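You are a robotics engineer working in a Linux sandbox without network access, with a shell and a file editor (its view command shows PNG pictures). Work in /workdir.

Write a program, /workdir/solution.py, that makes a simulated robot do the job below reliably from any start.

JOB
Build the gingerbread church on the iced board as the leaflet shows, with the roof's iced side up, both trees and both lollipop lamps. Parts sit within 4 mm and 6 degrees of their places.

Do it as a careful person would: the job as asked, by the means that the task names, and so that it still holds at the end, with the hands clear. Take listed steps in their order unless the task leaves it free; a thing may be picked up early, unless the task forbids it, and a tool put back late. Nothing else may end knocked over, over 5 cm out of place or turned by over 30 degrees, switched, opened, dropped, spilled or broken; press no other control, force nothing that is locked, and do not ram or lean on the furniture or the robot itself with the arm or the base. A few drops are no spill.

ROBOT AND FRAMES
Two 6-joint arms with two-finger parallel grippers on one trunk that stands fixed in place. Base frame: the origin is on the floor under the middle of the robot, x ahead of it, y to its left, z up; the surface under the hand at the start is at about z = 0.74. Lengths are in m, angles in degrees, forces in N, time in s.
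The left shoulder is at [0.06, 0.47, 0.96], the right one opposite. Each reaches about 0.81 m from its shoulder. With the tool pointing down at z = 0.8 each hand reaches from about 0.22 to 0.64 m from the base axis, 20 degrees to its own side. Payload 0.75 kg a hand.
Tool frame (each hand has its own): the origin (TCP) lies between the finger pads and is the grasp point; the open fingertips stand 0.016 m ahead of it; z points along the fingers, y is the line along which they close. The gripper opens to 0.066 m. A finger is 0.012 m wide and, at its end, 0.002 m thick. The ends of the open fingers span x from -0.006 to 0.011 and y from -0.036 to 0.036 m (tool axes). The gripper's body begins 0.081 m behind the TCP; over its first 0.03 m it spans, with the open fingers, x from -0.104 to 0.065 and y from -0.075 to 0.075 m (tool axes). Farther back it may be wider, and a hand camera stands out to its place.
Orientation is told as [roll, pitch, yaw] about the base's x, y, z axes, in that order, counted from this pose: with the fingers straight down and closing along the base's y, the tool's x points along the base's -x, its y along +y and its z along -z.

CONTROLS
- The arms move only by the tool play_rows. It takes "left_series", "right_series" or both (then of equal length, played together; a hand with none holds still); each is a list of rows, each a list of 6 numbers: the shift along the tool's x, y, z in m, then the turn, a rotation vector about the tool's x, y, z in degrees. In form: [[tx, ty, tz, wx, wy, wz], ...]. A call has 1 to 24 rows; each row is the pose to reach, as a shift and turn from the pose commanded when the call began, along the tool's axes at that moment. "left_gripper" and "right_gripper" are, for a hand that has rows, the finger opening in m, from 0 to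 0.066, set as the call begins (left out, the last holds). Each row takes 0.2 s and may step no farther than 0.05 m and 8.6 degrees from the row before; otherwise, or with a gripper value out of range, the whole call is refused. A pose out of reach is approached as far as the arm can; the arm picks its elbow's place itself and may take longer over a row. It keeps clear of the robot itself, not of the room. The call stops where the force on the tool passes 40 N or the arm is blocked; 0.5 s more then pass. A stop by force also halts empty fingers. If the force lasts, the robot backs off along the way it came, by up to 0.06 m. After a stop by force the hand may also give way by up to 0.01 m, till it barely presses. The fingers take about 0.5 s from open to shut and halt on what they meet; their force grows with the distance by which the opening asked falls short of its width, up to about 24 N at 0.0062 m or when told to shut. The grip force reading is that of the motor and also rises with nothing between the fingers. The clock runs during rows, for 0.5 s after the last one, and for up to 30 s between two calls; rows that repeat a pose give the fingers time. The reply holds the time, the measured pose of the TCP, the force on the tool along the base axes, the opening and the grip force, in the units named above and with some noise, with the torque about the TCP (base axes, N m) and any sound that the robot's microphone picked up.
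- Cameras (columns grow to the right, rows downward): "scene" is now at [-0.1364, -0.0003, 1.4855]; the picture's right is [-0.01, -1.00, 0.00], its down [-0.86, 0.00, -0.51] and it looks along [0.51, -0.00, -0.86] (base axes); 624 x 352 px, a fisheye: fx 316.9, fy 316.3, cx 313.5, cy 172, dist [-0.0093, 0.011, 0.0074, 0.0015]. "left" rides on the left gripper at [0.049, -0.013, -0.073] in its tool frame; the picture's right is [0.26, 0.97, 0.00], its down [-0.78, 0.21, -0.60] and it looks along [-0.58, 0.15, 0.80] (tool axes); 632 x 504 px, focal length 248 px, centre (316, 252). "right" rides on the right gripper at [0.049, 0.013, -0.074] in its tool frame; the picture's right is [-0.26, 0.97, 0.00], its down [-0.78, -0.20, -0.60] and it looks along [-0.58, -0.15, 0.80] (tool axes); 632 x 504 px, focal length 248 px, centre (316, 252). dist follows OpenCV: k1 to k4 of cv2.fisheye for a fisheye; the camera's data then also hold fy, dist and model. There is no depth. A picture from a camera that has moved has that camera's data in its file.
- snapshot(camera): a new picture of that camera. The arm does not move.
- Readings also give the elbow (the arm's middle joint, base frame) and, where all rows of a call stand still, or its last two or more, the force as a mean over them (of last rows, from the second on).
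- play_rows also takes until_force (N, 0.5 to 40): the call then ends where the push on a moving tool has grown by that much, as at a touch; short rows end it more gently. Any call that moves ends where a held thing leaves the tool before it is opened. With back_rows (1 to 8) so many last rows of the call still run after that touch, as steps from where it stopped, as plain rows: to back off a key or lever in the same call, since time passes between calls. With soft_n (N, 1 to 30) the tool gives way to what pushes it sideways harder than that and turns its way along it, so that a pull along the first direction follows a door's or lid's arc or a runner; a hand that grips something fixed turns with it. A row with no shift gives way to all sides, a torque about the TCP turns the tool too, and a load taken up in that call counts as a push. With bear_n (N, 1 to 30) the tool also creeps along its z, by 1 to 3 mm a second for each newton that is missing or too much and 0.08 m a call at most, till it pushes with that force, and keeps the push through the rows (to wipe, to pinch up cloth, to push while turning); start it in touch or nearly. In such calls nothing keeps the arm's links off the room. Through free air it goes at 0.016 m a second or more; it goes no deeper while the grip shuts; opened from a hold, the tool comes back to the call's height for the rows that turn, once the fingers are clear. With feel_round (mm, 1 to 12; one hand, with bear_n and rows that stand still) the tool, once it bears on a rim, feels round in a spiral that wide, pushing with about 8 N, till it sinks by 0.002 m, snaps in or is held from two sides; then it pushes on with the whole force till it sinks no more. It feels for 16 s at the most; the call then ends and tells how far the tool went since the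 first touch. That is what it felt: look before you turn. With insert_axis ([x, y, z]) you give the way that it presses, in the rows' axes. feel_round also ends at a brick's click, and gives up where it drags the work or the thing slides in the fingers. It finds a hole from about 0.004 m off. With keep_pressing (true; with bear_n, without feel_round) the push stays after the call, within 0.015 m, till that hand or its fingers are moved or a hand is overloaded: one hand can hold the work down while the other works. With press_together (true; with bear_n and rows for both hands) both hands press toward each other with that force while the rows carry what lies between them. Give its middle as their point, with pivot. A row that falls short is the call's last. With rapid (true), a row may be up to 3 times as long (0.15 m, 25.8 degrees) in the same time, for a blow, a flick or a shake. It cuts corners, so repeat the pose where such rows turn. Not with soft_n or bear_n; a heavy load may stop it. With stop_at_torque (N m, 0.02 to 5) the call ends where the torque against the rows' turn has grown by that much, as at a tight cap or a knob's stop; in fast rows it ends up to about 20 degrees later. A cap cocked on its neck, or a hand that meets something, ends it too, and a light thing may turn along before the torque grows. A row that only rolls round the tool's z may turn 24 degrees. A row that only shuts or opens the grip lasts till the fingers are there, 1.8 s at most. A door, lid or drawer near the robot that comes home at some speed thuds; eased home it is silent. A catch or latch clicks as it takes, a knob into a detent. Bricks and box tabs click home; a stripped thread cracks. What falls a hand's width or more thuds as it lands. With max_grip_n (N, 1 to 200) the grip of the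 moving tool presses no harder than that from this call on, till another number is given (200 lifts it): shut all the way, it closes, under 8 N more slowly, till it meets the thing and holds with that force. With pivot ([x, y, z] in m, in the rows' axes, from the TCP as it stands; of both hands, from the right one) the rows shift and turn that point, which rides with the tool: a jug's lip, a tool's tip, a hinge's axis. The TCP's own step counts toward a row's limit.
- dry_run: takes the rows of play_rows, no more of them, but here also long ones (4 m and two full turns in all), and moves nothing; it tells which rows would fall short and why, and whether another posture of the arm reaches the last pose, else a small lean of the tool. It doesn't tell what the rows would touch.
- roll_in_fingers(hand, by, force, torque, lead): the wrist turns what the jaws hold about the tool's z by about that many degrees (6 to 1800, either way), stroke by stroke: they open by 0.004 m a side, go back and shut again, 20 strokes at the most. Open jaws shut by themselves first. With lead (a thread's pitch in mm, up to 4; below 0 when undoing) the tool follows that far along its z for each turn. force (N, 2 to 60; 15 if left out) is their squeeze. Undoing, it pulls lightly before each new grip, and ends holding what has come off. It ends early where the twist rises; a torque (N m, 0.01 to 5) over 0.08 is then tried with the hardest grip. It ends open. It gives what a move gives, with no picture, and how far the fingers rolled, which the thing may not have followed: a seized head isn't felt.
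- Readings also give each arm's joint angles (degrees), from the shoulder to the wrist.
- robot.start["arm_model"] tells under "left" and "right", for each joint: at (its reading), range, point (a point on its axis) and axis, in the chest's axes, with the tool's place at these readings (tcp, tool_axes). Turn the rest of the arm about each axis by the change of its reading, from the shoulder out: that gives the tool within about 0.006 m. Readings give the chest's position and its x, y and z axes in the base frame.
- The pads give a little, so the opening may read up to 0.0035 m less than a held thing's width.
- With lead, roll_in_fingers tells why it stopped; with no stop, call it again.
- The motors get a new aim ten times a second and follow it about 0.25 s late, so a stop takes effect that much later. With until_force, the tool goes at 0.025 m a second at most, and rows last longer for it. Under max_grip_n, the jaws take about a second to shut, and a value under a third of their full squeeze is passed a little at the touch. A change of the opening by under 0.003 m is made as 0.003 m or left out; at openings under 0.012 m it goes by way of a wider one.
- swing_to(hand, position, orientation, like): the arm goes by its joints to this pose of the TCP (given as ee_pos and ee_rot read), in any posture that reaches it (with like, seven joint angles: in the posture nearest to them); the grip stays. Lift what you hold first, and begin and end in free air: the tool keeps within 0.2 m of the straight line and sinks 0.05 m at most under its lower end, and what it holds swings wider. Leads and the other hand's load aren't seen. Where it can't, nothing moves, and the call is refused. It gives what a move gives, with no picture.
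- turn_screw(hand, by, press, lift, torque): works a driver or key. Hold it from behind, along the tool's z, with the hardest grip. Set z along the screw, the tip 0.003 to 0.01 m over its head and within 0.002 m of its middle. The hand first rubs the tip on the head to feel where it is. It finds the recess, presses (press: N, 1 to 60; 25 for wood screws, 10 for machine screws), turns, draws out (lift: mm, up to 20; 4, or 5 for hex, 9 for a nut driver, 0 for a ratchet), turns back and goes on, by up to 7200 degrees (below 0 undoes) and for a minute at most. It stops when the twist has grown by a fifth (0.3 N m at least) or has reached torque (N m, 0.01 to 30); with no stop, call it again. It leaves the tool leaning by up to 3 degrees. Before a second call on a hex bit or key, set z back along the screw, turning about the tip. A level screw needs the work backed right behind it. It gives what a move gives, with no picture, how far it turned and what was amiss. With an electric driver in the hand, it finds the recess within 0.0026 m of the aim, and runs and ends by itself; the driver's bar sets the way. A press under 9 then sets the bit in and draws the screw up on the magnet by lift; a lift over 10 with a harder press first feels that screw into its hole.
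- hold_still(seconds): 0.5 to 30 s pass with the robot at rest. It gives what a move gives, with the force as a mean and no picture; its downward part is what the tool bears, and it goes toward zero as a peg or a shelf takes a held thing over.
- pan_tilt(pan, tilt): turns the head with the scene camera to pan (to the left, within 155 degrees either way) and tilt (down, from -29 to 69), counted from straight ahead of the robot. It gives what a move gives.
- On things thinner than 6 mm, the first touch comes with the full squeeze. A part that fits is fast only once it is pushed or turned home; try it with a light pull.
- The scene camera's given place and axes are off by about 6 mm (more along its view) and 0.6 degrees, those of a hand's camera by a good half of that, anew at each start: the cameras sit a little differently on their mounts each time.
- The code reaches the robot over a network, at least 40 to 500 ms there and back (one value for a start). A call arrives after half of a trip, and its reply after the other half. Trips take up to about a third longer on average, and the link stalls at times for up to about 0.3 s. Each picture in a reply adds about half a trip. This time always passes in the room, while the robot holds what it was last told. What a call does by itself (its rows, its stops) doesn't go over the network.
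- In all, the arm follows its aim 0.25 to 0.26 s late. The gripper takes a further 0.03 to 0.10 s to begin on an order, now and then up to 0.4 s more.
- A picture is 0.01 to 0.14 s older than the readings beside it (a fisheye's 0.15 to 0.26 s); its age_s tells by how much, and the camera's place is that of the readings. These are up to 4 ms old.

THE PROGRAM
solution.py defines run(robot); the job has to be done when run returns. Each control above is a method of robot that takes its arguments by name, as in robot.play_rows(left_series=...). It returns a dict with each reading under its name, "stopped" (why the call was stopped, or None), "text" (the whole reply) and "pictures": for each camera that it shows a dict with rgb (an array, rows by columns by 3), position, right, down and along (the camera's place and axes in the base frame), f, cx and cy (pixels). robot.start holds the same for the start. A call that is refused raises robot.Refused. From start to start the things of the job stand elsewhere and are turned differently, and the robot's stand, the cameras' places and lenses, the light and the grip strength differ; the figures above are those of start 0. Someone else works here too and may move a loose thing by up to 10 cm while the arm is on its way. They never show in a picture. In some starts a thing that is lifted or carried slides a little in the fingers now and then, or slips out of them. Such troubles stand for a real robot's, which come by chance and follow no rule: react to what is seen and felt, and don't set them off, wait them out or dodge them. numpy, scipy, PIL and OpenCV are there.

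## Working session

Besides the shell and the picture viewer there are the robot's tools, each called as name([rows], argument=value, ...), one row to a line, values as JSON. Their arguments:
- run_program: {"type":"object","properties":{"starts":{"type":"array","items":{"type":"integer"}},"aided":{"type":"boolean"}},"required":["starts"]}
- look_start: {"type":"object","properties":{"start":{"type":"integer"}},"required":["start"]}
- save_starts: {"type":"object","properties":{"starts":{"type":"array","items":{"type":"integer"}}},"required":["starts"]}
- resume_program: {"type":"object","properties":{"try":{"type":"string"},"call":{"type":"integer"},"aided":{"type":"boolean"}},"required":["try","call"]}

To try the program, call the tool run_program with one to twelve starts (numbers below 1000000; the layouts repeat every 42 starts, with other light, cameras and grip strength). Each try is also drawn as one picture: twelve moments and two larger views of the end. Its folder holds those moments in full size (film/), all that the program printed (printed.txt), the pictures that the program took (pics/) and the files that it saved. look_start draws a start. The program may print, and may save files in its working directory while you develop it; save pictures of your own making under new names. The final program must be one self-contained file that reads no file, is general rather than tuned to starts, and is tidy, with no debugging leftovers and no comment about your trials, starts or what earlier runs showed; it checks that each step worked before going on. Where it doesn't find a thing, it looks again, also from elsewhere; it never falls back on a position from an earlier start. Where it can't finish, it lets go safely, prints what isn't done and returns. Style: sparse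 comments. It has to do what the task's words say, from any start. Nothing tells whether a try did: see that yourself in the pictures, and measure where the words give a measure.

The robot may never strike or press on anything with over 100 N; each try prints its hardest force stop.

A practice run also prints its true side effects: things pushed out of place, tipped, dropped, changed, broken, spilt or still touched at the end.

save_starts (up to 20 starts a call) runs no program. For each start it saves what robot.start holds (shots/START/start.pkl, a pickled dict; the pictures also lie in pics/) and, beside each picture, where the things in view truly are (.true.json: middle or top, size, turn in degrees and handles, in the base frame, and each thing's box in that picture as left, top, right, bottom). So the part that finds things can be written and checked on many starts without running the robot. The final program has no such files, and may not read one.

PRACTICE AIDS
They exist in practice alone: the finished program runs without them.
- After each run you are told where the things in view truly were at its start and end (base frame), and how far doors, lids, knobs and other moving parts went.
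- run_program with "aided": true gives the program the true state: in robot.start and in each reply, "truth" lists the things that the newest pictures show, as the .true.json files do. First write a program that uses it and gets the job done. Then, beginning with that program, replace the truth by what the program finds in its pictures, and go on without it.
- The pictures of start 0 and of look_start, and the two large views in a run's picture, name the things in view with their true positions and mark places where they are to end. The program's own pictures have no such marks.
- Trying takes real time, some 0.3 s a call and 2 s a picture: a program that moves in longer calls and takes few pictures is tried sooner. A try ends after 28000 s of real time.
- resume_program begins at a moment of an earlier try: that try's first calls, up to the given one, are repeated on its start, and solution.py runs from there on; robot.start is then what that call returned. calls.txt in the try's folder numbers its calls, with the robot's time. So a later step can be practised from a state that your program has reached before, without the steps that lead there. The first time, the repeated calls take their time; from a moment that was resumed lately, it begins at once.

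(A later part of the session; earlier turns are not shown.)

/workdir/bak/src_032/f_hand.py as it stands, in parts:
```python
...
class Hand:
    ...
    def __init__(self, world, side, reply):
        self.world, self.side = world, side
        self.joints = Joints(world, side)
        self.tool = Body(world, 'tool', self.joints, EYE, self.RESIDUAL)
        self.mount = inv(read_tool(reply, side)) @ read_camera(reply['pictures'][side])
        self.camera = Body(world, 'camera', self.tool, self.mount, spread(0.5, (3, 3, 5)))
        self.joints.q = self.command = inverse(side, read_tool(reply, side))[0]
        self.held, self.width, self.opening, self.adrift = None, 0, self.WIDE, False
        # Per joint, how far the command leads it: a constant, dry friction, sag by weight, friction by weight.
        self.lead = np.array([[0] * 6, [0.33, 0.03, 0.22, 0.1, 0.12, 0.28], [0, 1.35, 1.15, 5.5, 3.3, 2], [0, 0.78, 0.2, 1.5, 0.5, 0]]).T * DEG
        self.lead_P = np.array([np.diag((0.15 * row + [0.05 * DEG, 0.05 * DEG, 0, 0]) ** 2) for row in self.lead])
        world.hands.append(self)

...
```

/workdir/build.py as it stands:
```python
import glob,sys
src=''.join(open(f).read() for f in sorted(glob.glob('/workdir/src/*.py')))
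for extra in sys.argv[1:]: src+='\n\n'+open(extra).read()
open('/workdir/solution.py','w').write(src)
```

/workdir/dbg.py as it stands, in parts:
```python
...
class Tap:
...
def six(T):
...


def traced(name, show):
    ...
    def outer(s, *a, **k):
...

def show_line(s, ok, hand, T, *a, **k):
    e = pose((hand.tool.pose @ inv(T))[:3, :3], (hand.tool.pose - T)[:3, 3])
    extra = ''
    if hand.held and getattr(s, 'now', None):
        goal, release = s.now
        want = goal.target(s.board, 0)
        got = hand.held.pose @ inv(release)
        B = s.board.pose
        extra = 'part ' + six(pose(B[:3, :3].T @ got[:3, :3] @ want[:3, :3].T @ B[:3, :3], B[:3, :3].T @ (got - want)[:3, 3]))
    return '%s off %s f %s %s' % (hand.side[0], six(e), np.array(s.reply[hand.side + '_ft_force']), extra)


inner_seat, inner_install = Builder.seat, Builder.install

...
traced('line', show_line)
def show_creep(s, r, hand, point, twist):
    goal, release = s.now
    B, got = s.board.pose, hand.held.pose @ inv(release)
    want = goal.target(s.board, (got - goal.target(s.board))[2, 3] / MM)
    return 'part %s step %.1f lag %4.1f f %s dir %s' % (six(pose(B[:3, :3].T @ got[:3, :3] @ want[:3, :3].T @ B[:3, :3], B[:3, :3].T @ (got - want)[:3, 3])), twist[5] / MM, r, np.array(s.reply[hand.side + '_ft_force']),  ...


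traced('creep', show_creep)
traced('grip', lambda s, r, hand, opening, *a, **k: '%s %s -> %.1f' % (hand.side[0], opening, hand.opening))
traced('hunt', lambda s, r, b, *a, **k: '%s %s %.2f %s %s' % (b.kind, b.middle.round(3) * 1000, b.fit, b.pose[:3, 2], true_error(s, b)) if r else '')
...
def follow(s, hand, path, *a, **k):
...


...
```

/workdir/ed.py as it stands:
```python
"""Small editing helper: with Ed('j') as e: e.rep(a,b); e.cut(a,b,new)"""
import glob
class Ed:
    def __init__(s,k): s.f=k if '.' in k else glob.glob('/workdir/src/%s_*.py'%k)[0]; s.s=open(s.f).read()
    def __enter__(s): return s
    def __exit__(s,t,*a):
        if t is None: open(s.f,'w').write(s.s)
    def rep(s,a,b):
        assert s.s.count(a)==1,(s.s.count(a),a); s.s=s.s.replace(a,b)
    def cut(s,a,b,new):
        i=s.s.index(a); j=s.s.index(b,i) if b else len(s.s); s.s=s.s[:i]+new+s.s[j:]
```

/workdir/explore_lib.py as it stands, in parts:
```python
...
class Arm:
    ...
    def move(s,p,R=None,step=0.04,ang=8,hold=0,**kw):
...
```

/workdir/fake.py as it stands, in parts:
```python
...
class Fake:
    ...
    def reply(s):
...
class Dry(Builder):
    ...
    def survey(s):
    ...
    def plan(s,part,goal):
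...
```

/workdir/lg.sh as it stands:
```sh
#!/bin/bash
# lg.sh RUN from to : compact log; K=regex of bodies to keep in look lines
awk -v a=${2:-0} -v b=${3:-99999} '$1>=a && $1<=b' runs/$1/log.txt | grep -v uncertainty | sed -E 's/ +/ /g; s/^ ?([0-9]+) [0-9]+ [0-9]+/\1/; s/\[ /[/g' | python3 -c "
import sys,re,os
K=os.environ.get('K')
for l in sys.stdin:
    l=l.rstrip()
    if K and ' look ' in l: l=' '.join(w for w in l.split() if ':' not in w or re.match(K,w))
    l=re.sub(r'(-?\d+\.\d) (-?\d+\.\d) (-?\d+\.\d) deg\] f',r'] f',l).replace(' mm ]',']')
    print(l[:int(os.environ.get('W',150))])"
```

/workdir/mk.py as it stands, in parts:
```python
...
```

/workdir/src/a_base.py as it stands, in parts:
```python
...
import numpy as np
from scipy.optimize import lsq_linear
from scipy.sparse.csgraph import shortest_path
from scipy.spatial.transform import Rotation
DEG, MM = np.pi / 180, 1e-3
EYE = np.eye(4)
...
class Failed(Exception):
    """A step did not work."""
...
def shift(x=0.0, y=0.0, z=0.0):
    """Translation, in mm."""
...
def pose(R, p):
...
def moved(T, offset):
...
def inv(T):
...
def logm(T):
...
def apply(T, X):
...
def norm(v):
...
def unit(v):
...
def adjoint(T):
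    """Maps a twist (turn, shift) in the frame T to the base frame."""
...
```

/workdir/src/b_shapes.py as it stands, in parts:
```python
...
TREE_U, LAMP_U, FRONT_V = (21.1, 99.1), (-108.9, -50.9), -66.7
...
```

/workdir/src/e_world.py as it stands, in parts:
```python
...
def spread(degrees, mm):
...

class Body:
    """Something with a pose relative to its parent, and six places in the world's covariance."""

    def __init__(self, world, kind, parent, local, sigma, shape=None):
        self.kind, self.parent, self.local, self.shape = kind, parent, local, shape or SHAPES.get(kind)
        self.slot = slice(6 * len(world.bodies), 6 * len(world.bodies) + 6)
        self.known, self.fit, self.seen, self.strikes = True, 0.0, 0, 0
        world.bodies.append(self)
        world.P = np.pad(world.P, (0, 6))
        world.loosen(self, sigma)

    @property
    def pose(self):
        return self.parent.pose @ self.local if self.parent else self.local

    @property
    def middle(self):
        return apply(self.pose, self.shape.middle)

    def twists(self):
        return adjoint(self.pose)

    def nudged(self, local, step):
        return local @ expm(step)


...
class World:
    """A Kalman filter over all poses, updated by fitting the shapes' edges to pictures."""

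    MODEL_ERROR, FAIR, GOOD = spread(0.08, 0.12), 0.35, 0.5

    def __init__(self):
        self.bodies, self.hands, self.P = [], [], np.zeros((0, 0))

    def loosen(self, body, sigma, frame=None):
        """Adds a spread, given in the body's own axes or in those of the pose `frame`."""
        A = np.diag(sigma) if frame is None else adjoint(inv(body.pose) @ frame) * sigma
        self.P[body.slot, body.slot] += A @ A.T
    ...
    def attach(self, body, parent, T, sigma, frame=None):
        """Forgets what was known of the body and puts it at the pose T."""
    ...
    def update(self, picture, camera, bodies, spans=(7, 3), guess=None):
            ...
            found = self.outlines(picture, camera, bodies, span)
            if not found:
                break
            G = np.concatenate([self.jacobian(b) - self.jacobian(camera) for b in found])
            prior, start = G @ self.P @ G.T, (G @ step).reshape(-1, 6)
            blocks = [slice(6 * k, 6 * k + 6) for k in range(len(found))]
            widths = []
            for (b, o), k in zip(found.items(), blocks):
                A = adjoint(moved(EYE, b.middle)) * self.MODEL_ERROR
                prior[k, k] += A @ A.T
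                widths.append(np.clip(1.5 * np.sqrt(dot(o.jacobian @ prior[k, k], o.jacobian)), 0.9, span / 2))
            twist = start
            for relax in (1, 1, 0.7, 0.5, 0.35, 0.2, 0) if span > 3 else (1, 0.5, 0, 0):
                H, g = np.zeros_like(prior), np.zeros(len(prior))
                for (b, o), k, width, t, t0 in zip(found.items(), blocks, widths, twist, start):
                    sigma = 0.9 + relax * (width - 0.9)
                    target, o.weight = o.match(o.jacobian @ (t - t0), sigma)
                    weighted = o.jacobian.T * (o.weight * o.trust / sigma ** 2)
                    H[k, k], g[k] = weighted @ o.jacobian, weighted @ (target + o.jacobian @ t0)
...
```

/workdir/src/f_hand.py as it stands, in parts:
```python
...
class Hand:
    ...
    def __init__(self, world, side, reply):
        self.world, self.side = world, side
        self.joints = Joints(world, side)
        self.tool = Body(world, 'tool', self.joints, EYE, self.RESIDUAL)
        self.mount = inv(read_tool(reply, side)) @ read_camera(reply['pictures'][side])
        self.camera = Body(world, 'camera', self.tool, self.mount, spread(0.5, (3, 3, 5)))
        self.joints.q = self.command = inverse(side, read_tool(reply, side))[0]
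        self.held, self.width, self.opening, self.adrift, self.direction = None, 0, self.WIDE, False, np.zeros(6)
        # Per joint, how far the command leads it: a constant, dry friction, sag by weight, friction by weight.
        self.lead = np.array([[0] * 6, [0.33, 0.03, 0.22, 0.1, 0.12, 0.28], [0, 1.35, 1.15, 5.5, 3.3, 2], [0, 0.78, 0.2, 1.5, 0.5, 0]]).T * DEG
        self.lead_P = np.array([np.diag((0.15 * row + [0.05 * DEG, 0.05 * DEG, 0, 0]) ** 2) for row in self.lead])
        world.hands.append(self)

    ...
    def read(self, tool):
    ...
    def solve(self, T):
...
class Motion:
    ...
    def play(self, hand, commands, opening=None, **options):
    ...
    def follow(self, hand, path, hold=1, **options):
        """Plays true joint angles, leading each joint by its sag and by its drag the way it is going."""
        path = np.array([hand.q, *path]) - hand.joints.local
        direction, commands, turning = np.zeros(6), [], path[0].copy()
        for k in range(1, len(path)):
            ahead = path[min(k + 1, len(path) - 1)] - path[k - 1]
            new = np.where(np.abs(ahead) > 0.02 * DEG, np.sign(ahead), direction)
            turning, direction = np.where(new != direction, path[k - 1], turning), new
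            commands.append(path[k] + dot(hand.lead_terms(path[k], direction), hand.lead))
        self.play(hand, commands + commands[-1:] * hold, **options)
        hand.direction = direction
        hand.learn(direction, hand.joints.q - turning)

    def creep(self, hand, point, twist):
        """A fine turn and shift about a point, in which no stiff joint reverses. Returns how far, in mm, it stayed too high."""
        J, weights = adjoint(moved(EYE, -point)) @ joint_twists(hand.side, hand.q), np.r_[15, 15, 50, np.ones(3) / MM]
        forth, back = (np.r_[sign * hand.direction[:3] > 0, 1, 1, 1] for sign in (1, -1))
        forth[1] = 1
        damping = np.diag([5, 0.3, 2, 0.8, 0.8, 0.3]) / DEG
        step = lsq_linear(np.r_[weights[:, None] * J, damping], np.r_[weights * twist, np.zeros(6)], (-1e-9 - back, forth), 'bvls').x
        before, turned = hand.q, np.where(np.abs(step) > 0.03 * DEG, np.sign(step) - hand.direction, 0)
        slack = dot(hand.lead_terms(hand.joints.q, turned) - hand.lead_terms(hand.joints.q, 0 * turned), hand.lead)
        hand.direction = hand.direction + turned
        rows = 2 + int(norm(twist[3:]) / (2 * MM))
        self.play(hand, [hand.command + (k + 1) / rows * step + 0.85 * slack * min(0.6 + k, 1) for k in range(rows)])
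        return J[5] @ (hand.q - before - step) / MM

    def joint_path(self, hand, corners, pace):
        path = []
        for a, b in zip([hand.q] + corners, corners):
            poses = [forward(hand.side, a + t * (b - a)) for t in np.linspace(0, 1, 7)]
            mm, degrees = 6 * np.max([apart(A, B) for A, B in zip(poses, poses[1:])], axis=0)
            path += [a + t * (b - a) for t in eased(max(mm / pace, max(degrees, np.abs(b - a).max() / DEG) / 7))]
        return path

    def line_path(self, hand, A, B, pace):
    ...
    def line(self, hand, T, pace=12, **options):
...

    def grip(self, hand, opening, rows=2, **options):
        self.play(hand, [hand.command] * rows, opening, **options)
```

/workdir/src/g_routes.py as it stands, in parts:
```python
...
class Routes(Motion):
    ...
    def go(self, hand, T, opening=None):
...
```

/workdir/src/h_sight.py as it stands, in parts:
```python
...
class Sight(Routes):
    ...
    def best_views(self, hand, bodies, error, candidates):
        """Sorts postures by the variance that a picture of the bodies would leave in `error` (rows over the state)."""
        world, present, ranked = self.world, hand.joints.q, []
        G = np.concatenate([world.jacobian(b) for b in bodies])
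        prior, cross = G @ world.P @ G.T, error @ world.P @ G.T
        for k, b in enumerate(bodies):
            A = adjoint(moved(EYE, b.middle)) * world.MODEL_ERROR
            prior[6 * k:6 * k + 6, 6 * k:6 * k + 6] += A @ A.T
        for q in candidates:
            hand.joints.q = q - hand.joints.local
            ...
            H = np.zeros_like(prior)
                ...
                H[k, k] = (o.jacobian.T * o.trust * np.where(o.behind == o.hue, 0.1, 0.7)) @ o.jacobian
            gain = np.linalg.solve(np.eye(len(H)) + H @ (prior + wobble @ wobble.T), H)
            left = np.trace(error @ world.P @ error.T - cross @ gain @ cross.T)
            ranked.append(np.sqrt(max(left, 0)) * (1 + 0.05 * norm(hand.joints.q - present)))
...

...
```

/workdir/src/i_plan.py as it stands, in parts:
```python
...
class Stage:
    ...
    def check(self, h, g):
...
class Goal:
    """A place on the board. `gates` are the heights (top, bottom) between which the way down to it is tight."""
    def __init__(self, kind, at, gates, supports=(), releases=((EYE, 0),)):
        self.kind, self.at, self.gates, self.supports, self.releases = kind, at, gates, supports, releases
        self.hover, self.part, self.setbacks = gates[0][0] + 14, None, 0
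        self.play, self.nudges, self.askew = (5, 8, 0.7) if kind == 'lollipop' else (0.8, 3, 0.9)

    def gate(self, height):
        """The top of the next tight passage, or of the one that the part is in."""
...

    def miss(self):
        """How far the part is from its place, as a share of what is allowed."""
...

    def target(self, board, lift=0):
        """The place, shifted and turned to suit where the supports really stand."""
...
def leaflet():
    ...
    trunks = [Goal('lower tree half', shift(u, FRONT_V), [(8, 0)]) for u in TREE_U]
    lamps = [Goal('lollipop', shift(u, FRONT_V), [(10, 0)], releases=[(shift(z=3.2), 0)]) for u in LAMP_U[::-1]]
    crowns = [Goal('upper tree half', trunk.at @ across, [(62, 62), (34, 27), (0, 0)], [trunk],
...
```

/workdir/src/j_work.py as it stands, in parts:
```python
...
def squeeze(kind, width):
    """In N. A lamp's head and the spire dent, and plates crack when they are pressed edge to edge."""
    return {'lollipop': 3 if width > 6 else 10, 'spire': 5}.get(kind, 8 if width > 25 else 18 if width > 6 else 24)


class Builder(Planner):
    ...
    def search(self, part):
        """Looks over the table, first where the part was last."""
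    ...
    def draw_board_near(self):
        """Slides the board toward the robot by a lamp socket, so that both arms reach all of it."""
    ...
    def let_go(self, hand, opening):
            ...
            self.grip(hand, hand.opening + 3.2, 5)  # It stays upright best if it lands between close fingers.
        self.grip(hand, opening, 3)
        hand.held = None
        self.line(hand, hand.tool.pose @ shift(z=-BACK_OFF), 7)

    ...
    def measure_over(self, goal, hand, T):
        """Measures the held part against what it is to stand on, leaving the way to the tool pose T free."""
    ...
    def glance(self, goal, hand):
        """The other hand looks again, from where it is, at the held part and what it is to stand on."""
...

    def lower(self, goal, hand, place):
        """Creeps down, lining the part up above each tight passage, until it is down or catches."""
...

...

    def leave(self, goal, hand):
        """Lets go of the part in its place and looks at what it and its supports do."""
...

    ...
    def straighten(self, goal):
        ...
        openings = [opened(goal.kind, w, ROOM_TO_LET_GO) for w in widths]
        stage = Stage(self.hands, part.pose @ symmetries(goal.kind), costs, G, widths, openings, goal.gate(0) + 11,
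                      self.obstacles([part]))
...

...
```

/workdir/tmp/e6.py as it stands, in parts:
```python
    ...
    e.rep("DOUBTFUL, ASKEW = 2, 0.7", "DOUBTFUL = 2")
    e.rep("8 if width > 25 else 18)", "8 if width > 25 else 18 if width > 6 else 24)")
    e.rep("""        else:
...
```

View /workdir/tmp/a.png

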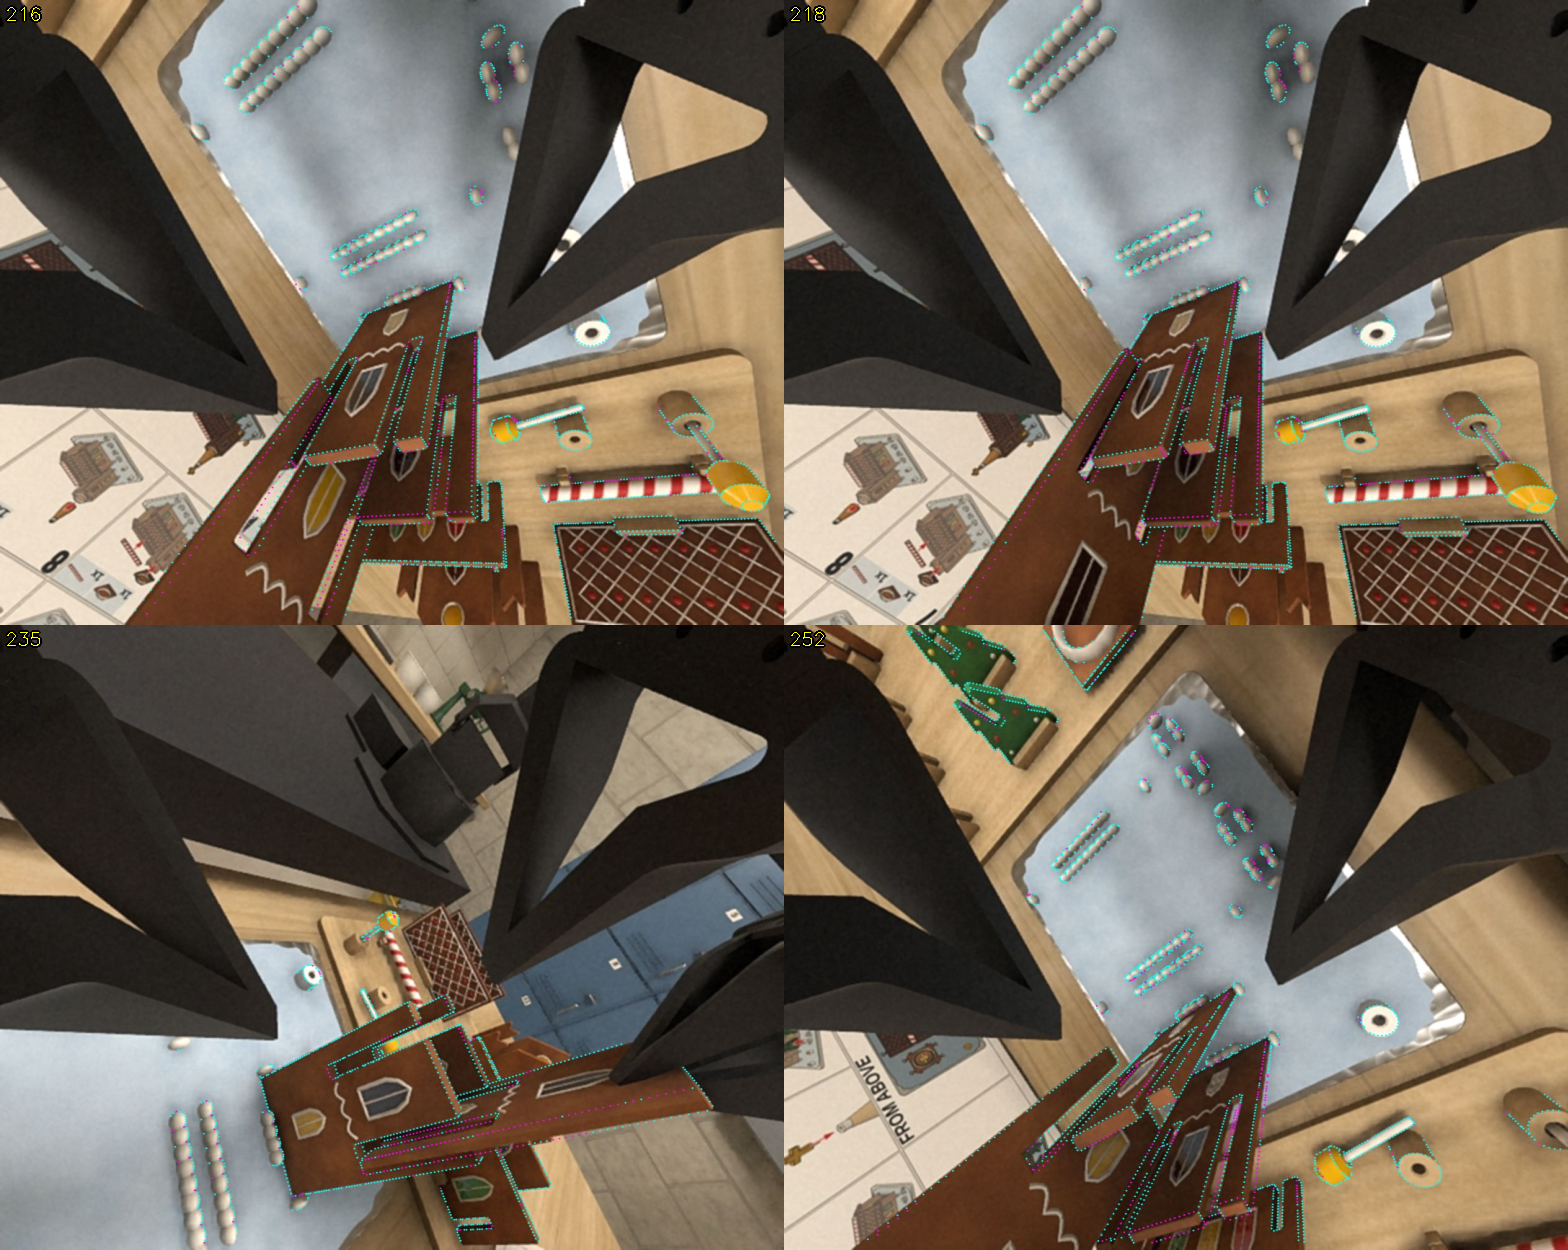

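```bash
cd /workdir && K='lotowa|uptowa' W=160 ./lg.sh 036_start1 40 420 | grep -v "creep" | awk 'NR<=125'
```

```text
40 grip l 0 -> 17.2
41 line l off [3.2 -0.3 0.4] f [5.2 -3.9 -4.1]
42 grip l 40 -> 40.3
43 line l off [0.3 -0.1 -0.3] f [-0.6 0.9 -4.7]
44 look l
45 draw_board_near [354.12 124.76 750.41] -88.9 (14.3s)
45 draw_board_near [354.12 124.76 750.41] -88.9
45 draw_board_near [354.12 124.76 750.41] -88.9
45 checkpoint 45
45 ===== 4 lower tower wall
45 plan r [-27. 0. 57.] dir [0.71 -0. -0.71] > l [-1. 0. 114.] dir [-0.71 0. -0.71] release [0.0 0.0 0.0 mm -0.0 -0.0 -180.0 deg]
48 look r lotowa10:72/288 lotowa11:78/237 uptowa12:78/144
49 grip r 22 -> 22.1
50 line r off [-0.2 -0.6 0.1] f [-4.3 -6.3 1.8]
51 line r off [0.0 -1.1 -1.0] f [-3.8 -6.5 3.3]
52 grip r 0 -> 4.3
52 take lower tower wall [0.2 -0.0 0.8 mm 0.0 0.1 -0.0 deg] (9.1s)
53 line r off [0.1 0.9 -0.1] f [2.1 3.1 -3.6]
53 plan r [-26. 0. 56.] dir [0.71 -0. -0.71] > l [-1. 0. 114.] dir [-0.71 -0. -0.71] release [0.0 0.0 0.0 mm 0.0 0.0 180.0 deg]
56 look l lotowa10:73/313
56 measure_held lower tower wall in hand [-27.3 0.0 54.7 mm 165.5 0.3 69.2 deg] true-est [7.5 1.6 1.2] tilt 36 yaw 62.0
58 look l lotowa10:65/185
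59 grip l 22 -> 21.1
60 line l off [-0.3 0.5 -0.9] f [-4.1 4.5 -1.3]
61 line l off [-0.4 1.6 -1.1] f [-3.8 3.2 0.1]
62 grip l 0 -> 2.6
62 take lower tower wall [-1.2 0.0 -0.3 mm 0.0 0.0 -0.0 deg] (8.5s)
63 grip r 22 -> 21.8
64 line r off [-0.7 0.6 0.3] f [1.4 7.7 -1.7]
66 plan l [0. 0. 113.] dir [-0.71 -0. -0.71] release [0.0 0.0 0.0 mm 0.0 0.0 180.0 deg]
69 look l lotowa10:51/83
72 look r lotowa10:78/205
72 measure_held lower tower wall in hand [0.2 0.2 113.9 mm 0.5 -134.7 -1.8 deg] true-est [6.6 0. 0.5] tilt 1 yaw -179.0 (9.1s)
73 line l off [-0.0 0.1 -0.2] f [-0.4 -1.4 2.3] part [-0.4 0.1 12.3 mm 0.1 0.2 0.0 deg]
74 look r lotowa10:74/229
88 look r lotowa10:76/222
89 grip l 15 -> 14.9
90 line l off [0.1 0.1 -0.6] f [3.6 -4.1 -3.4]
91 look r lotowa10:76/273
92 look l lotowa10:59/184
92 placed 4 lower tower wall [0.6 0.0 -0.4 mm -0.0 0.0 -0.7 deg] true-est [6.8 0.2 -0. ] tilt 0 yaw -179.0
96 checkpoint 96
96 ===== 5 lower tower wall
96 plan r [-27. 0. 57.] dir [0.71 -0. -0.71] > l [0. -0. 113.] dir [-0.26 0. -0.97] release [0.0 0.0 0.0 mm -0.0 -0.0 -180.0 deg]
99 look r lotowa11:76/293 uptowa12:76/231 uptowa13:78/147
100 grip r 22 -> 21.8
101 line r off [-1.0 -0.0 -0.1] f [-4.1 -4.1 2.9]
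102 line r off [-0.4 0.1 -1.0] f [-4.5 -3.9 2.4]
103 grip r 0 -> 4.0
103 take lower tower wall [-0.4 -0.0 1.0 mm 0.0 -0.1 -0.0 deg] (8.8s)
104 line r off [-0.1 0.4 -1.2] f [0.8 0.1 -3.7]
104 plan r [-26. 0. 56.] dir [0.71 -0. -0.71] > l [0. 0. 113.] dir [-0.26 0. -0.97] release [0.0 0.0 0.0 mm 0.0 -0.0 -180.0 deg]
107 look l lotowa10:65/216 lotowa11:75/253
107 measure_held lower tower wall in hand [-29.5 0.2 55.5 mm -160.4 0.2 -81.1 deg] true-est [6. 1.1 -0.8] tilt 34 yaw 50.0 (5.4s)
108 plan r [-29. 0. 55.] dir [0.81 0. -0.59] > l [0. -0. 113.] dir [-0.26 0. -0.97] release [0.0 0.0 0.0 mm -0.0 -0.0 -180.0 deg]
112 look l lotowa11:69/351
112 measure_held lower tower wall in hand [-28.5 0.2 57.1 mm 160.6 0.2 80.6 deg] true-est [6.6 0.2 -0.5] tilt 41 yaw 133.0 (4.3s)
115 look l lotowa11:65/251
116 grip l 22 -> 21.8
117 line l off [-0.2 0.9 -1.1] f [-1.6 6.5 0. ]
118 line l off [0.2 0.0 -1.3] f [-2.3 6.9 -1.2]
119 grip l 0 -> 2.0
119 take lower tower wall [0.9 0.0 0.7 mm -0.0 -0.1 -0.0 deg] (11.9s)
120 grip r 22 -> 22.1
121 line r off [0.4 -0.5 0.4] f [1.5 1.1 -3. ]
122 plan l [1. -0. 112.] dir [-0.26 0. -0.97] release [0.0 0.0 0.0 mm -0.0 -0.0 180.0 deg]
125 look l lotowa10:54/305 lotowa11:65/203
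128 look r lotowa10:73/327 lotowa11:74/93
131 look r lotowa10:69/356 lotowa11:68/249
131 measure_held lower tower wall in hand [0.6 0.2 113.6 mm -176.8 1.1 22.8 deg] true-est [6.8 -1.1 1.7] tilt 1 yaw -179.0 (15.7s)
132 line l off [-1.1 -0.7 -0.1] f [-0.1 -1.2 2.3] part [0.6 -0.9 12.4 mm 0.1 0.0 0.1 deg]
133 look r lotowa10:69/352 lotowa11:70/211
144 look r lotowa10:67/355 lotowa11:71/134
145 grip l 15 -> 15.2
146 line l off [-1.0 0.3 0.1] f [0.6 -0.4 -3.5]
147 look r lotowa10:66/351 lotowa11:27/205
148 look l lotowa10:54/263 lotowa11:18/259
148 placed 5 lower tower wall [0.0 0.0 0.0 mm -0.0 -0.0 -0.0 deg] true-est [7.9 -39.8 -0.4] tilt 0 yaw -179.0
153 look l lotowa10:74/236 lotowa11:10/307
155 look l lotowa10:54/350 lotowa11:6/311
159 look l lotowa10:78/169 lotowa11:10/294
159 confirm lower tower wall False true-est [7.9 -39.8 -0.4] tilt 0 yaw -179.0 (19.9s)
159 lose lower tower wall
159 checkpoint 159
159 ===== 5 lower tower wall
161 look l lotowa10:63/221
161 hunt lower tower wall [384. 280. 758.] 0.75 [-0. 1. 0.01] [7.9 1. 5. ] tilt 91 yaw -179.0
163 look l lotowa10:67/247 lotowa11:63/435
163 confirm lower tower wall True true-est [6.6 0.8 2.6] tilt 91 yaw -179.0 (4.1s)
163 search lower tower wall (10.2s)
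163 plan l [29. 14. 71.] dir [0. -0.97 0.26] > r [10. -0. 6.] dir [0.97 -0. 0.26] > l [3. -0. 112.] dir [-0. 0. -1.] release [0.0 0.0 0.0 mm -0.0 -0.0 0.0 deg]
166 look l lotowa11:74/195
167 grip l 15 -> 14.9
168 line l off [-0.5 -0.3 -0.1] f [1. -1. 2.2]
169 line l off [0.7 -0.3 0.3] f [0.7 -2.1 2.7]
170 grip l 0 -> 8.9
170 take lower tower wall [-0.5 0.0 -0.1 mm 0.0 0.1 -0.0 deg] (10.2s)
171 line l off [-0.6 -0.3 -0.3] f [-1.1 0.2 -4.8]
171 plan l [29. 14. 72.] dir [0. -0.97 0.26] > r [10. 0. 6.] dir [0.97 0. 0.26] > l [3. 0. 112.] dir [-0. -0. -1.] release [0.0 0.0 0.0 mm 0.0 0.0 0.0 deg]
174 look r lotowa10:85/11 lotowa11:67/304 uptowa12:75/177 uptowa13:71/30
174 measure_held lower tower wall in hand [26.5 15.2 72.0 mm 53.3 61.2 -69.0 deg] true-est [5.3 2.6 -2.2] tilt 94 yaw 120.0 (5.7s)
175 plan l [26. 15. 72.] dir [0.14 -0.96 0.25] > r [-10. 0. 6.] dir [-0.97 0. 0.26] > l [-3. 0. 112.] dir [-0. -0. -1.] release [0.0 0.0 0.0 mm -0.0 0.0 -180.0 
179 look r lotowa10:79/127 lotowa11:56/190
181 look r lotowa10:77/153 lotowa11:60/155
184 look r lotowa11:55/234
184 measure_held lower tower wall in hand [29.2 13.2 72.2 mm 59.7 57.5 -75.9 deg] true-est [5.1 -2.2 0. ] tilt 115 yaw -93.0 (16.4s)
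186 plan l [29. 13. 72.] dir [-0.02 -0.97 0.25] > r [10. -0. 6.] dir [0.97 -0. 0.26] > l [3. 0. 112.] dir [0. -0. -1.] release [0.0 0.0 0.0 mm 0.0 -0.0 0.0 deg]
190 look r lotowa11:57/178 uptowa12:75/173 uptowa13:72/63
190 measure_held lower tower wall in hand [28.5 14.8 69.2 mm 59.5 56.5 -75.2 deg] true-est [3. 1.5 2.7] tilt 128 yaw 147.0
192 look r lotowa10:79/45 lotowa11:29/233
192 FAILED in close_on the lower tower wall is not where it was
192 FAILED in take the lower tower wall is not where it was
192 FAILED in carry the lower tower wall is not where it was
194 checkpoint 194
194 ===== 5 lower tower wall
194 plan l [29. 15. 69.] dir [-0.02 -0.97 0.26] > r [-22. 0. 18.] dir [0.97 0. 0.26] > l [3. 0. 112.] dir [0. -0. -1.] release [0.0 0.0 0.0 mm 0.0 0.0 0.0 deg]
197 look r lotowa10:78/90 lotowa11:48/283
197 measure_held lower tower wall in hand [28.2 14.9 68.7 mm 59.9 56.5 -74.2 deg] true-est [2.7 0.9 2.8] tilt 119 yaw 141.0 (6.0s)
199 look r lotowa10:81/144 lotowa11:39/242
200 grip r 22 -> 22.1
201 line r off [0.4 0.2 -0.5] f [1.6 -1. 2.1]
202 line r off [-0.3 -1.0 -2.4] f [-1.9 -2. 1.9]
203 grip r 0 -> 2.3
203 take lower tower wall [-1.2 0.0 -1.9 mm 0.0 0.3 0.0 deg] (10.0s)
204 grip l 15 -> 14.5
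```

```bash
cd /workdir && K='lotowa|uptowa' W=160 ./lg.sh 036_start1 131 147; python3 sh.py 036_start1 0.62 2 131 144 147 148
```

```text
131 look r lotowa10:69/356 lotowa11:68/249
131 measure_held lower tower wall in hand [0.6 0.2 113.6 mm -176.8 1.1 22.8 deg] true-est [6.8 -1.1 1.7] tilt 1 yaw -179.0 (15.7s)
132 line l off [-1.1 -0.7 -0.1] f [-0.1 -1.2 2.3] part [0.6 -0.9 12.4 mm 0.1 0.0 0.1 deg]
133 look r lotowa10:69/352 lotowa11:70/211
134 creep part [-0.6 0.3 10.4 mm 0.2 0.1 0.1 deg] step -1.4 lag -0.8 f [-0.2 -0.3 1.7] dir ++++--
135 creep part [-1.2 -0.4 8.6 mm 0.1 0.2 0.1 deg] step -0.1 lag -1.6 f [-1.5 0.1 1.6] dir +++--+
136 creep part [-1.2 -0.4 8.4 mm 0.1 0.2 0.1 deg] step -1.4 lag 1.2 f [-0.2 0.1 2. ] dir +++--+
137 creep part [-1.1 -0.2 6.8 mm -0.0 0.2 0.0 deg] step -1.4 lag -0.2 f [-1.1 0.7 1.7] dir +++--+
138 creep part [0.5 -0.1 6.5 mm -0.0 -0.2 0.1 deg] step -1.4 lag 1.0 f [-0.2 -0.5 1.3] dir +++--+
139 creep part [-1.0 -0.3 3.7 mm -0.2 0.2 -0.1 deg] step -1.4 lag -1.4 f [-3.3 0.9 1.5] dir ++++-+
140 creep part [-0.4 -0.1 3.2 mm -0.3 -0.1 0.0 deg] step -1.4 lag 0.9 f [-0.4 1.4 2.3] dir +++---
141 creep part [-0.5 0.0 1.1 mm -0.4 0.0 0.1 deg] step -1.4 lag -0.7 f [-0.2 1.6 1. ] dir +++---
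142 creep part [-0.5 0.1 -0.3 mm -0.4 0.0 0.1 deg] step -1.4 lag -0.0 f [0.1 1.4 2.5] dir +++---
143 creep part [-0.0 0.3 -0.9 mm -0.4 -0.1 0.0 deg] step -1.4 lag 0.8 f [-3.6 2.8 5.8] dir +++---
144 look r lotowa10:67/355 lotowa11:71/134
145 grip l 15 -> 15.2
146 line l off [-1.0 0.3 0.1] f [0.6 -0.4 -3.5]
147 look r lotowa10:66/351 lotowa11:27/205
```

View /workdir/tmp/a.png

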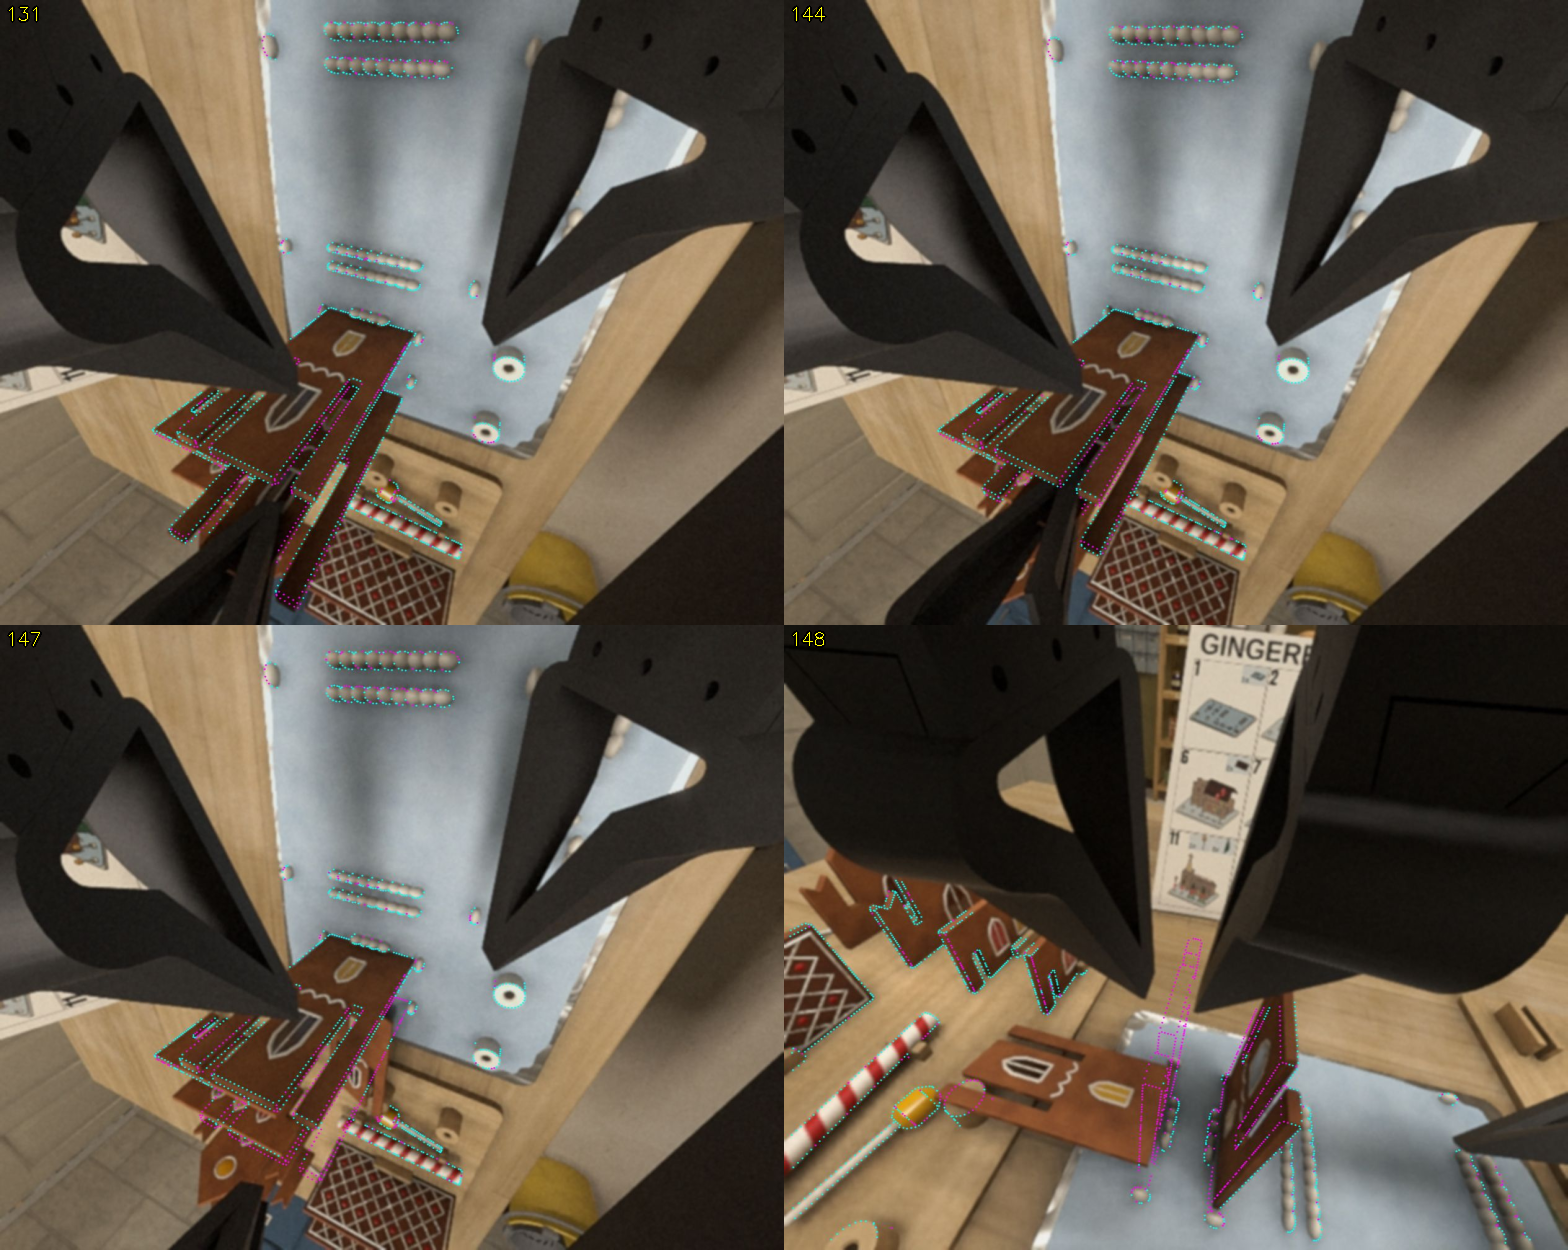

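```bash
cd /workdir && cat > ve.py <<'EOF'
"""ve.py RUN : vision error (true-est minus the run's offset) of measure_held over the target"""
import re,glob,sys,numpy as np,collections
np.set_printoptions(suppress=True,precision=1,linewidth=200)
E=collections.defaultdict(list)
def te(l):
    m=re.search(r'true-est \[([^\]]*)\]',l);return m and np.array(m.group(1).split(),float)
for f in sorted(glob.glob('runs/%s*/log.txt'%sys.argv[1])):
    L=open(f).read().split('\n')
    P=[te(l) for l in L if ' placed ' in l and te(l) is not None]
    if not P: continue
    o=np.median(P,0);views=0
    for i,l in enumerate(L):
        if ' placed ' in l and te(l) is not None and np.linalg.norm(te(l)-o)<12: E['placed'].append(np.r_[te(l)-o,0])
        if 'measure_held' in l and 'FAILED' not in l and te(l) is not None and any(' part [' in x for x in L[i+1:i+3]):
            n=0
            for x in L[i-1::-1]:
                if ' look ' in x: n+=1
                elif 'uncertainty' not in x: break
            if np.linalg.norm(te(l)-o)<12: E[re.search(r'measure_held (.*) in hand',l).group(1)].append(np.r_[te(l)-o,n-1])
for k,v in E.items():
    v=np.array(v);r=np.linalg.norm(v[:,:2],axis=1)
    print('%-18s n %3d  lateral median %.2f p75 %.2f p90 %.2f  z mean %.1f sd %.1f'%(k,len(v),*np.percentile(r,[50,75,90]),v[:,2].mean(),v[:,2].std()),' by views',[(n,int((v[:,3]==n).sum()),round(float(np.sqrt(np.mean(r[v[:,3]==n]**2))),2)) for n in (1,2,3) if (v[:,3]==n).any()])
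EOF
python3 ve.py 032; python3 ve.py 036
```

```text
gable              n  19  lateral median 0.76 p75 2.94 p90 3.21  z mean 0.1 sd 0.7  by views [(1, 14, 1.46), (2, 5, 2.81)]
placed             n  70  lateral median 0.71 p75 1.16 p90 1.75  z mean 0.2 sd 1.0  by views []
nave wall          n  17  lateral median 0.70 p75 1.06 p90 1.76  z mean -0.2 sd 0.4  by views [(1, 14, 1.13), (2, 3, 0.89)]
lower tower wall   n  14  lateral median 0.69 p75 1.02 p90 1.21  z mean -0.0 sd 0.5  by views [(1, 10, 0.93), (2, 4, 0.91)]
upper tower wall   n  12  lateral median 1.11 p75 1.28 p90 1.76  z mean -0.1 sd 0.4  by views [(1, 11, 1.22), (2, 1, 1.25)]
roof panel         n  21  lateral median 1.10 p75 1.89 p90 2.45  z mean -0.7 sd 1.8  by views [(1, 7, 1.5), (2, 6, 0.81), (3, 8, 2.27)]
lower tree half    n   4  lateral median 0.76 p75 0.86 p90 0.99  z mean -0.5 sd 0.3  by views [(2, 3, 0.76), (3, 1, 0.78)]
upper tree half    n   4  lateral median 0.30 p75 0.49 p90 0.82  z mean -0.6 sd 0.2  by views [(1, 4, 0.57)]
lollipop           n   2  lateral median 0.35 p75 0.38 p90 0.40  z mean -0.4 sd 0.1  by views [(1, 1, 0.41), (2, 1, 0.28)]
placed             n  16  lateral median 0.54 p75 0.72 p90 1.21  z mean -0.0 sd 0.4  by views []
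lower tower wall   n   9  lateral median 1.10 p75 1.68 p90 1.84  z mean -0.1 sd 1.6  by views [(1, 6, 1.32), (2, 3, 1.19)]
upper tower wall   n  19  lateral median 0.67 p75 1.24 p90 2.19  z mean 0.1 sd 0.4  by views [(1, 8, 1.91), (2, 8, 0.51), (3, 2, 1.55)]
```

```bash
cd /workdir && cat > tmp/e7.py <<'EOF'
import sys; sys.path.insert(0,'/workdir')
from ed import Ed
with Ed('a') as e:
    e.rep("from scipy.optimize import lsq_linear\n", "")
    e.rep("from scipy.sparse.csgraph", "from scipy.linalg import block_diag\nfrom scipy.sparse.csgraph")
with Ed('f') as e:
    e.cut("    def creep(self", "    def joint_path", "")
    e.rep("        hand.direction = direction\n", "")
    e.rep("self.held, self.width, self.opening, self.adrift, self.direction = None, 0, self.WIDE, False, np.zeros(6)",
          "self.held, self.width, self.opening, self.adrift = None, 0, self.WIDE, False")
    e.rep("    def grip(self", '''    def sink(self, hand, mm):
        """Goes on straight down with the lead unchanged, which is steadier than a new move."""
        self.play(hand, list(hand.command - hand.q + self.line_path(hand, hand.tool.pose, shift(z=-mm) @ hand.tool.pose, 2)))

    def grip(self''')
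with Ed('e') as e:
    e.rep("class Body:", '''def sight_error(body, eye):
    """The covariance that one picture leaves at best: little across the line of sight, more along it."""
    ray, radius, A = body.middle - eye[:3, 3], body.shape.radius, adjoint(moved(EYE, body.middle))
    depth, along = 0.2 * MM * min(norm(ray) / radius, 6), np.outer(unit(ray), unit(ray))
    tilt = depth / max(radius, 50 * MM)
    return A @ (block_diag(tilt ** 2 * (np.eye(3) - along), depth ** 2 * along) + np.diag(spread(0.08, 0.12) ** 2)) @ A.T


class Body:''')
    e.rep("MODEL_ERROR, FAIR, GOOD = spread(0.08, 0.12), 0.35, 0.5", "FAIR, GOOD = 0.35, 0.5")
    e.rep("""                A = adjoint(moved(EYE, b.middle)) * self.MODEL_ERROR
                prior[k, k] += A @ A.T
""", """                prior[k, k] += sight_error(b, camera.pose)
""")
with Ed('h') as e:
    e.cut("        for k, b in enumerate(bodies):\n            A = adjoint", "        for q in candidates:", "")
    e.rep("""            gain = np.linalg.solve(np.eye(len(H)) + H @ (prior + wobble @ wobble.T), H)
""", """            noise = wobble @ wobble.T + block_diag(*[sight_error(b, hand.camera.pose) for b in bodies])
            gain = np.linalg.solve(np.eye(len(H)) + H @ (prior + noise), H)
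""")
with Ed('i') as e:
    e.cut("    def gate(self, height):", "    def miss(self):", '''    def ahead(self, height):
        """The gates that a part at this height has not yet passed."""
        return [(top, bottom) for top, bottom in self.gates if height > bottom - 3.5 or not bottom]

''')
    e.rep("releases=[(shift(z=3.2), 0)]", "releases=[(shift(z=4.2), 0)]")
    e.rep("Goal('lollipop', shift(u, FRONT_V), [(10, 0)]", "Goal('lollipop', shift(u, FRONT_V), [(9, 0)]")
    e.rep("gates[0][0] + 14", "gates[0][0] + 13")
with Ed('j') as e:
    e.rep("8 if width > 25 else 18 if width > 6 else 24)", "8 if width > 25 else 18)")
    e.rep("""        self.grip(hand, opening, 3)
        hand.held = None""", """        else:
            self.follow(hand, [hand.q])  # An arm that still presses would spring aside.
        self.grip(hand, opening, 3)
        hand.held = None""")
    e.cut("    def lower(self", "    def leave(self", '''    def peck(self, goal, hand, place, top, bottom):
        """Lines the part up just above a tight passage and sinks, barely pressing. Returns whether it got through."""
        part = hand.held

        def height():
            return (part.pose - place(0))[2, 3] / MM

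        for k in range(5):
            if k:
                self.line(hand, shift(z=7) @ hand.tool.pose, 4)
            self.line(hand, place(top + 3) @ inv(part.local), 4)
            if not k:
                self.glance(goal, hand)
            point = part.pose[:3, 3] + [0, 0, top * MM / 3]
            off = logm(moved(place(top + 3), -point) @ inv(moved(part.pose, -point)))
            if not top or norm(off * [15, 15, 30, 1 / MM, 1 / MM, 0]) < 0.6 + 0.15 * k:
                break
        level = (top + 3 + height()) / 2
        for aim in [*np.arange(top - 3.5, -2, -1.5), -2.5]:
            self.sink(hand, level - aim)
            level = aim
            if height() - aim > (1.8 if goal.supports else 3):
                return False
            if bottom and height() < bottom - 4:
                break
        return True

    def seat(self, goal, hand, release):
        """Lowers the part into its place, measuring anew wherever it catches, and lets go."""
        part, aim = hand.held, np.zeros(2)

        def place(lift):
            return shift(*aim, lift) @ goal.target(self.board, lift) @ release

        def height():
            return (part.pose - place(0))[2, 3] / MM

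        def rise(to):
            self.line(hand, shift(z=max(to - height(), 0)) @ hand.tool.pose, 4)

        def measure():
            self.world.loosen(self.board, level(0.1, 0.4))
            for support in goal.supports:
                self.world.loosen(support.part, spread(0.4, 0.3))
            self.measure_over(goal, hand, place(0) @ inv(part.local))

        def landed(check):
            if height() < 3:
                check()
            return (apply(part.pose, part.shape.corners) - apply(place(0), part.shape.corners))[:, 2].max() < 2 * MM

        try:
            for attempt in range(10):
                gates, aim = goal.ahead(height()), 0.15 * attempt * self.rng.uniform(-1, 1, 2)
                if attempt or height() < gates[0][0] + 7:
                    rise(gates[0][0] + 10)
                    measure()
                for gate in gates:
                    if not self.peck(goal, hand, place, *gate):
                        break
                if landed(lambda: self.glance(goal, hand)) or landed(measure):
                    break
            else:
                raise Failed('the %s does not go in' % part.kind)
        except Failed:
            rise(goal.hover)
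            raise
        self.leave(goal, hand)

''')
    e.rep("goal.gate(0) + 11", "goal.gates[-1][0] + 10")
with Ed('dbg.py') as e:
    e.cut("def show_creep(", "traced('grip',", """def show_sink(s, r, hand, mm):
    goal, release = s.now
    return 'part %s step %.1f f %s' % (part_off(s, hand), mm, np.array(s.reply[hand.side + '_ft_force']))


traced('sink', show_sink)
traced('peck', lambda s, r, goal, hand, place, top, bottom: '%s %s %s' % (goal.kind, top, 'through' if r else 'CAUGHT'))
""")
    e.cut("def show_line(", "inner_seat, inner_install", """def part_off(s, hand):
    goal, release = s.now
    B, got = s.board.pose, hand.held.pose @ inv(release)
    want = goal.target(s.board, (got - goal.target(s.board))[2, 3] / MM)
    return six(pose(B[:3, :3].T @ got[:3, :3] @ want[:3, :3].T @ B[:3, :3], B[:3, :3].T @ (got - want)[:3, 3]))


def show_line(s, ok, hand, T, *a, **k):
    e = pose((hand.tool.pose @ inv(T))[:3, :3], (hand.tool.pose - T)[:3, 3])
    extra = 'part ' + part_off(s, hand) if hand.held and getattr(s, 'now', None) else ''
    return '%s off %s f %s %s' % (hand.side[0], six(e), np.array(s.reply[hand.side + '_ft_force']), extra)


""")
EOF
python3 tmp/e7.py && python3 build.py && (time python3 fake.py 3) 2>&1 | tail; python3 mk.py skip=0,1,2,3 stop=8
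```

```text
3 bx 0.405->0.350 by 0.03 L L L L R RL RL RL L L R L(11) R R R R R R FAILED no way to carry the lollipop calls 513 rows 4837 72s

real	1m14.517s
user	1m8.431s
sys	0m5.952s
```

```bash
cd /workdir && cat dev.py | head -30; cat > tmp/lol.py <<'EOF'
import sys; sys.path.insert(0,'/workdir')
from fake import *
for n in map(int,sys.argv[1:]):
    t=time.time();B=Dry(n);B.survey()
    try: B.draw_board_near()
    except Failed as e: B.notes.append('board '+str(e))
    for g in B.goals:
        spare=sorted([p for p in B.parts if p.kind==g.kind and p not in [x.part for x in B.goals]],key=lambda p:norm(p.middle-B.board.middle))
        if g.kind in ('lollipop','spire'):
            try: B.plan(spare[0],g)
            except Failed as e: B.notes.append('FAIL %s %s'%(g.kind,(spare[0].middle*1000).round()))
        g.part=spare[0];B.world.attach(g.part,B.board,g.target(B.board),spread(.1,.1))
    print(n,' '.join(B.notes),'%.0fs'%(time.time()-t),flush=True)
EOF
nohup nice -n 19 python3 tmp/lol.py $(seq 0 41) > tmp/lol.txt 2>&1 &
```

```text
import sys,pickle,time,glob,os
os.environ['OMP_NUM_THREADS']='1'
for f in sorted(glob.glob('/workdir/src/*.py')): exec(compile(open(f).read(),f,'exec'))
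from tools import snaps,save,grid,label,log,start,truth,load
np.set_printoptions(suppress=True,linewidth=200,precision=2)
def draw(pic,found,scale=1,flip=True):
    im=cv2.resize(np.clip(pic.rgb,0,255).astype(np.uint8),None,fx=scale,fy=scale,interpolation=cv2.INTER_CUBIC)
    for o in found.values():
        for p,ww in zip(o.pixels,getattr(o,'weight',np.ones(len(o.pixels)))): cv2.circle(im,tuple((((p+.5)*scale-.5)*16).round().astype(int)),int(6*scale),(0,255,255) if ww>.4 else (255,0,255),-1,cv2.LINE_AA,4)
    return np.ascontiguousarray(im[::-1,::-1]) if flip else im
def true_layout(s):
    t=truth(s);g=lambda n:[x for x in t if x['name']==n]
    nv=sorted(g('nave wall'),key=lambda x:x['centre'][1])[0];tw=sorted(g('tower wall'),key=lambda x:-x['centre'][1]);b=g('iced cake board')[0]
    d=np.array(tw[0]['centre'])-tw[3]['centre'];yaw=np.arctan2(-d[0],d[1])/DEG
    P=lambda c,y:shift(c[0]*1e3,c[1]*1e3,748)@turn('z',y)
    return {'left tray':P(nv['centre'],nv['yaw']),'right tray':P(tw[0]['centre'],yaw),'board':shift(z=2)@P(b['centre'],b['yaw'])}
```

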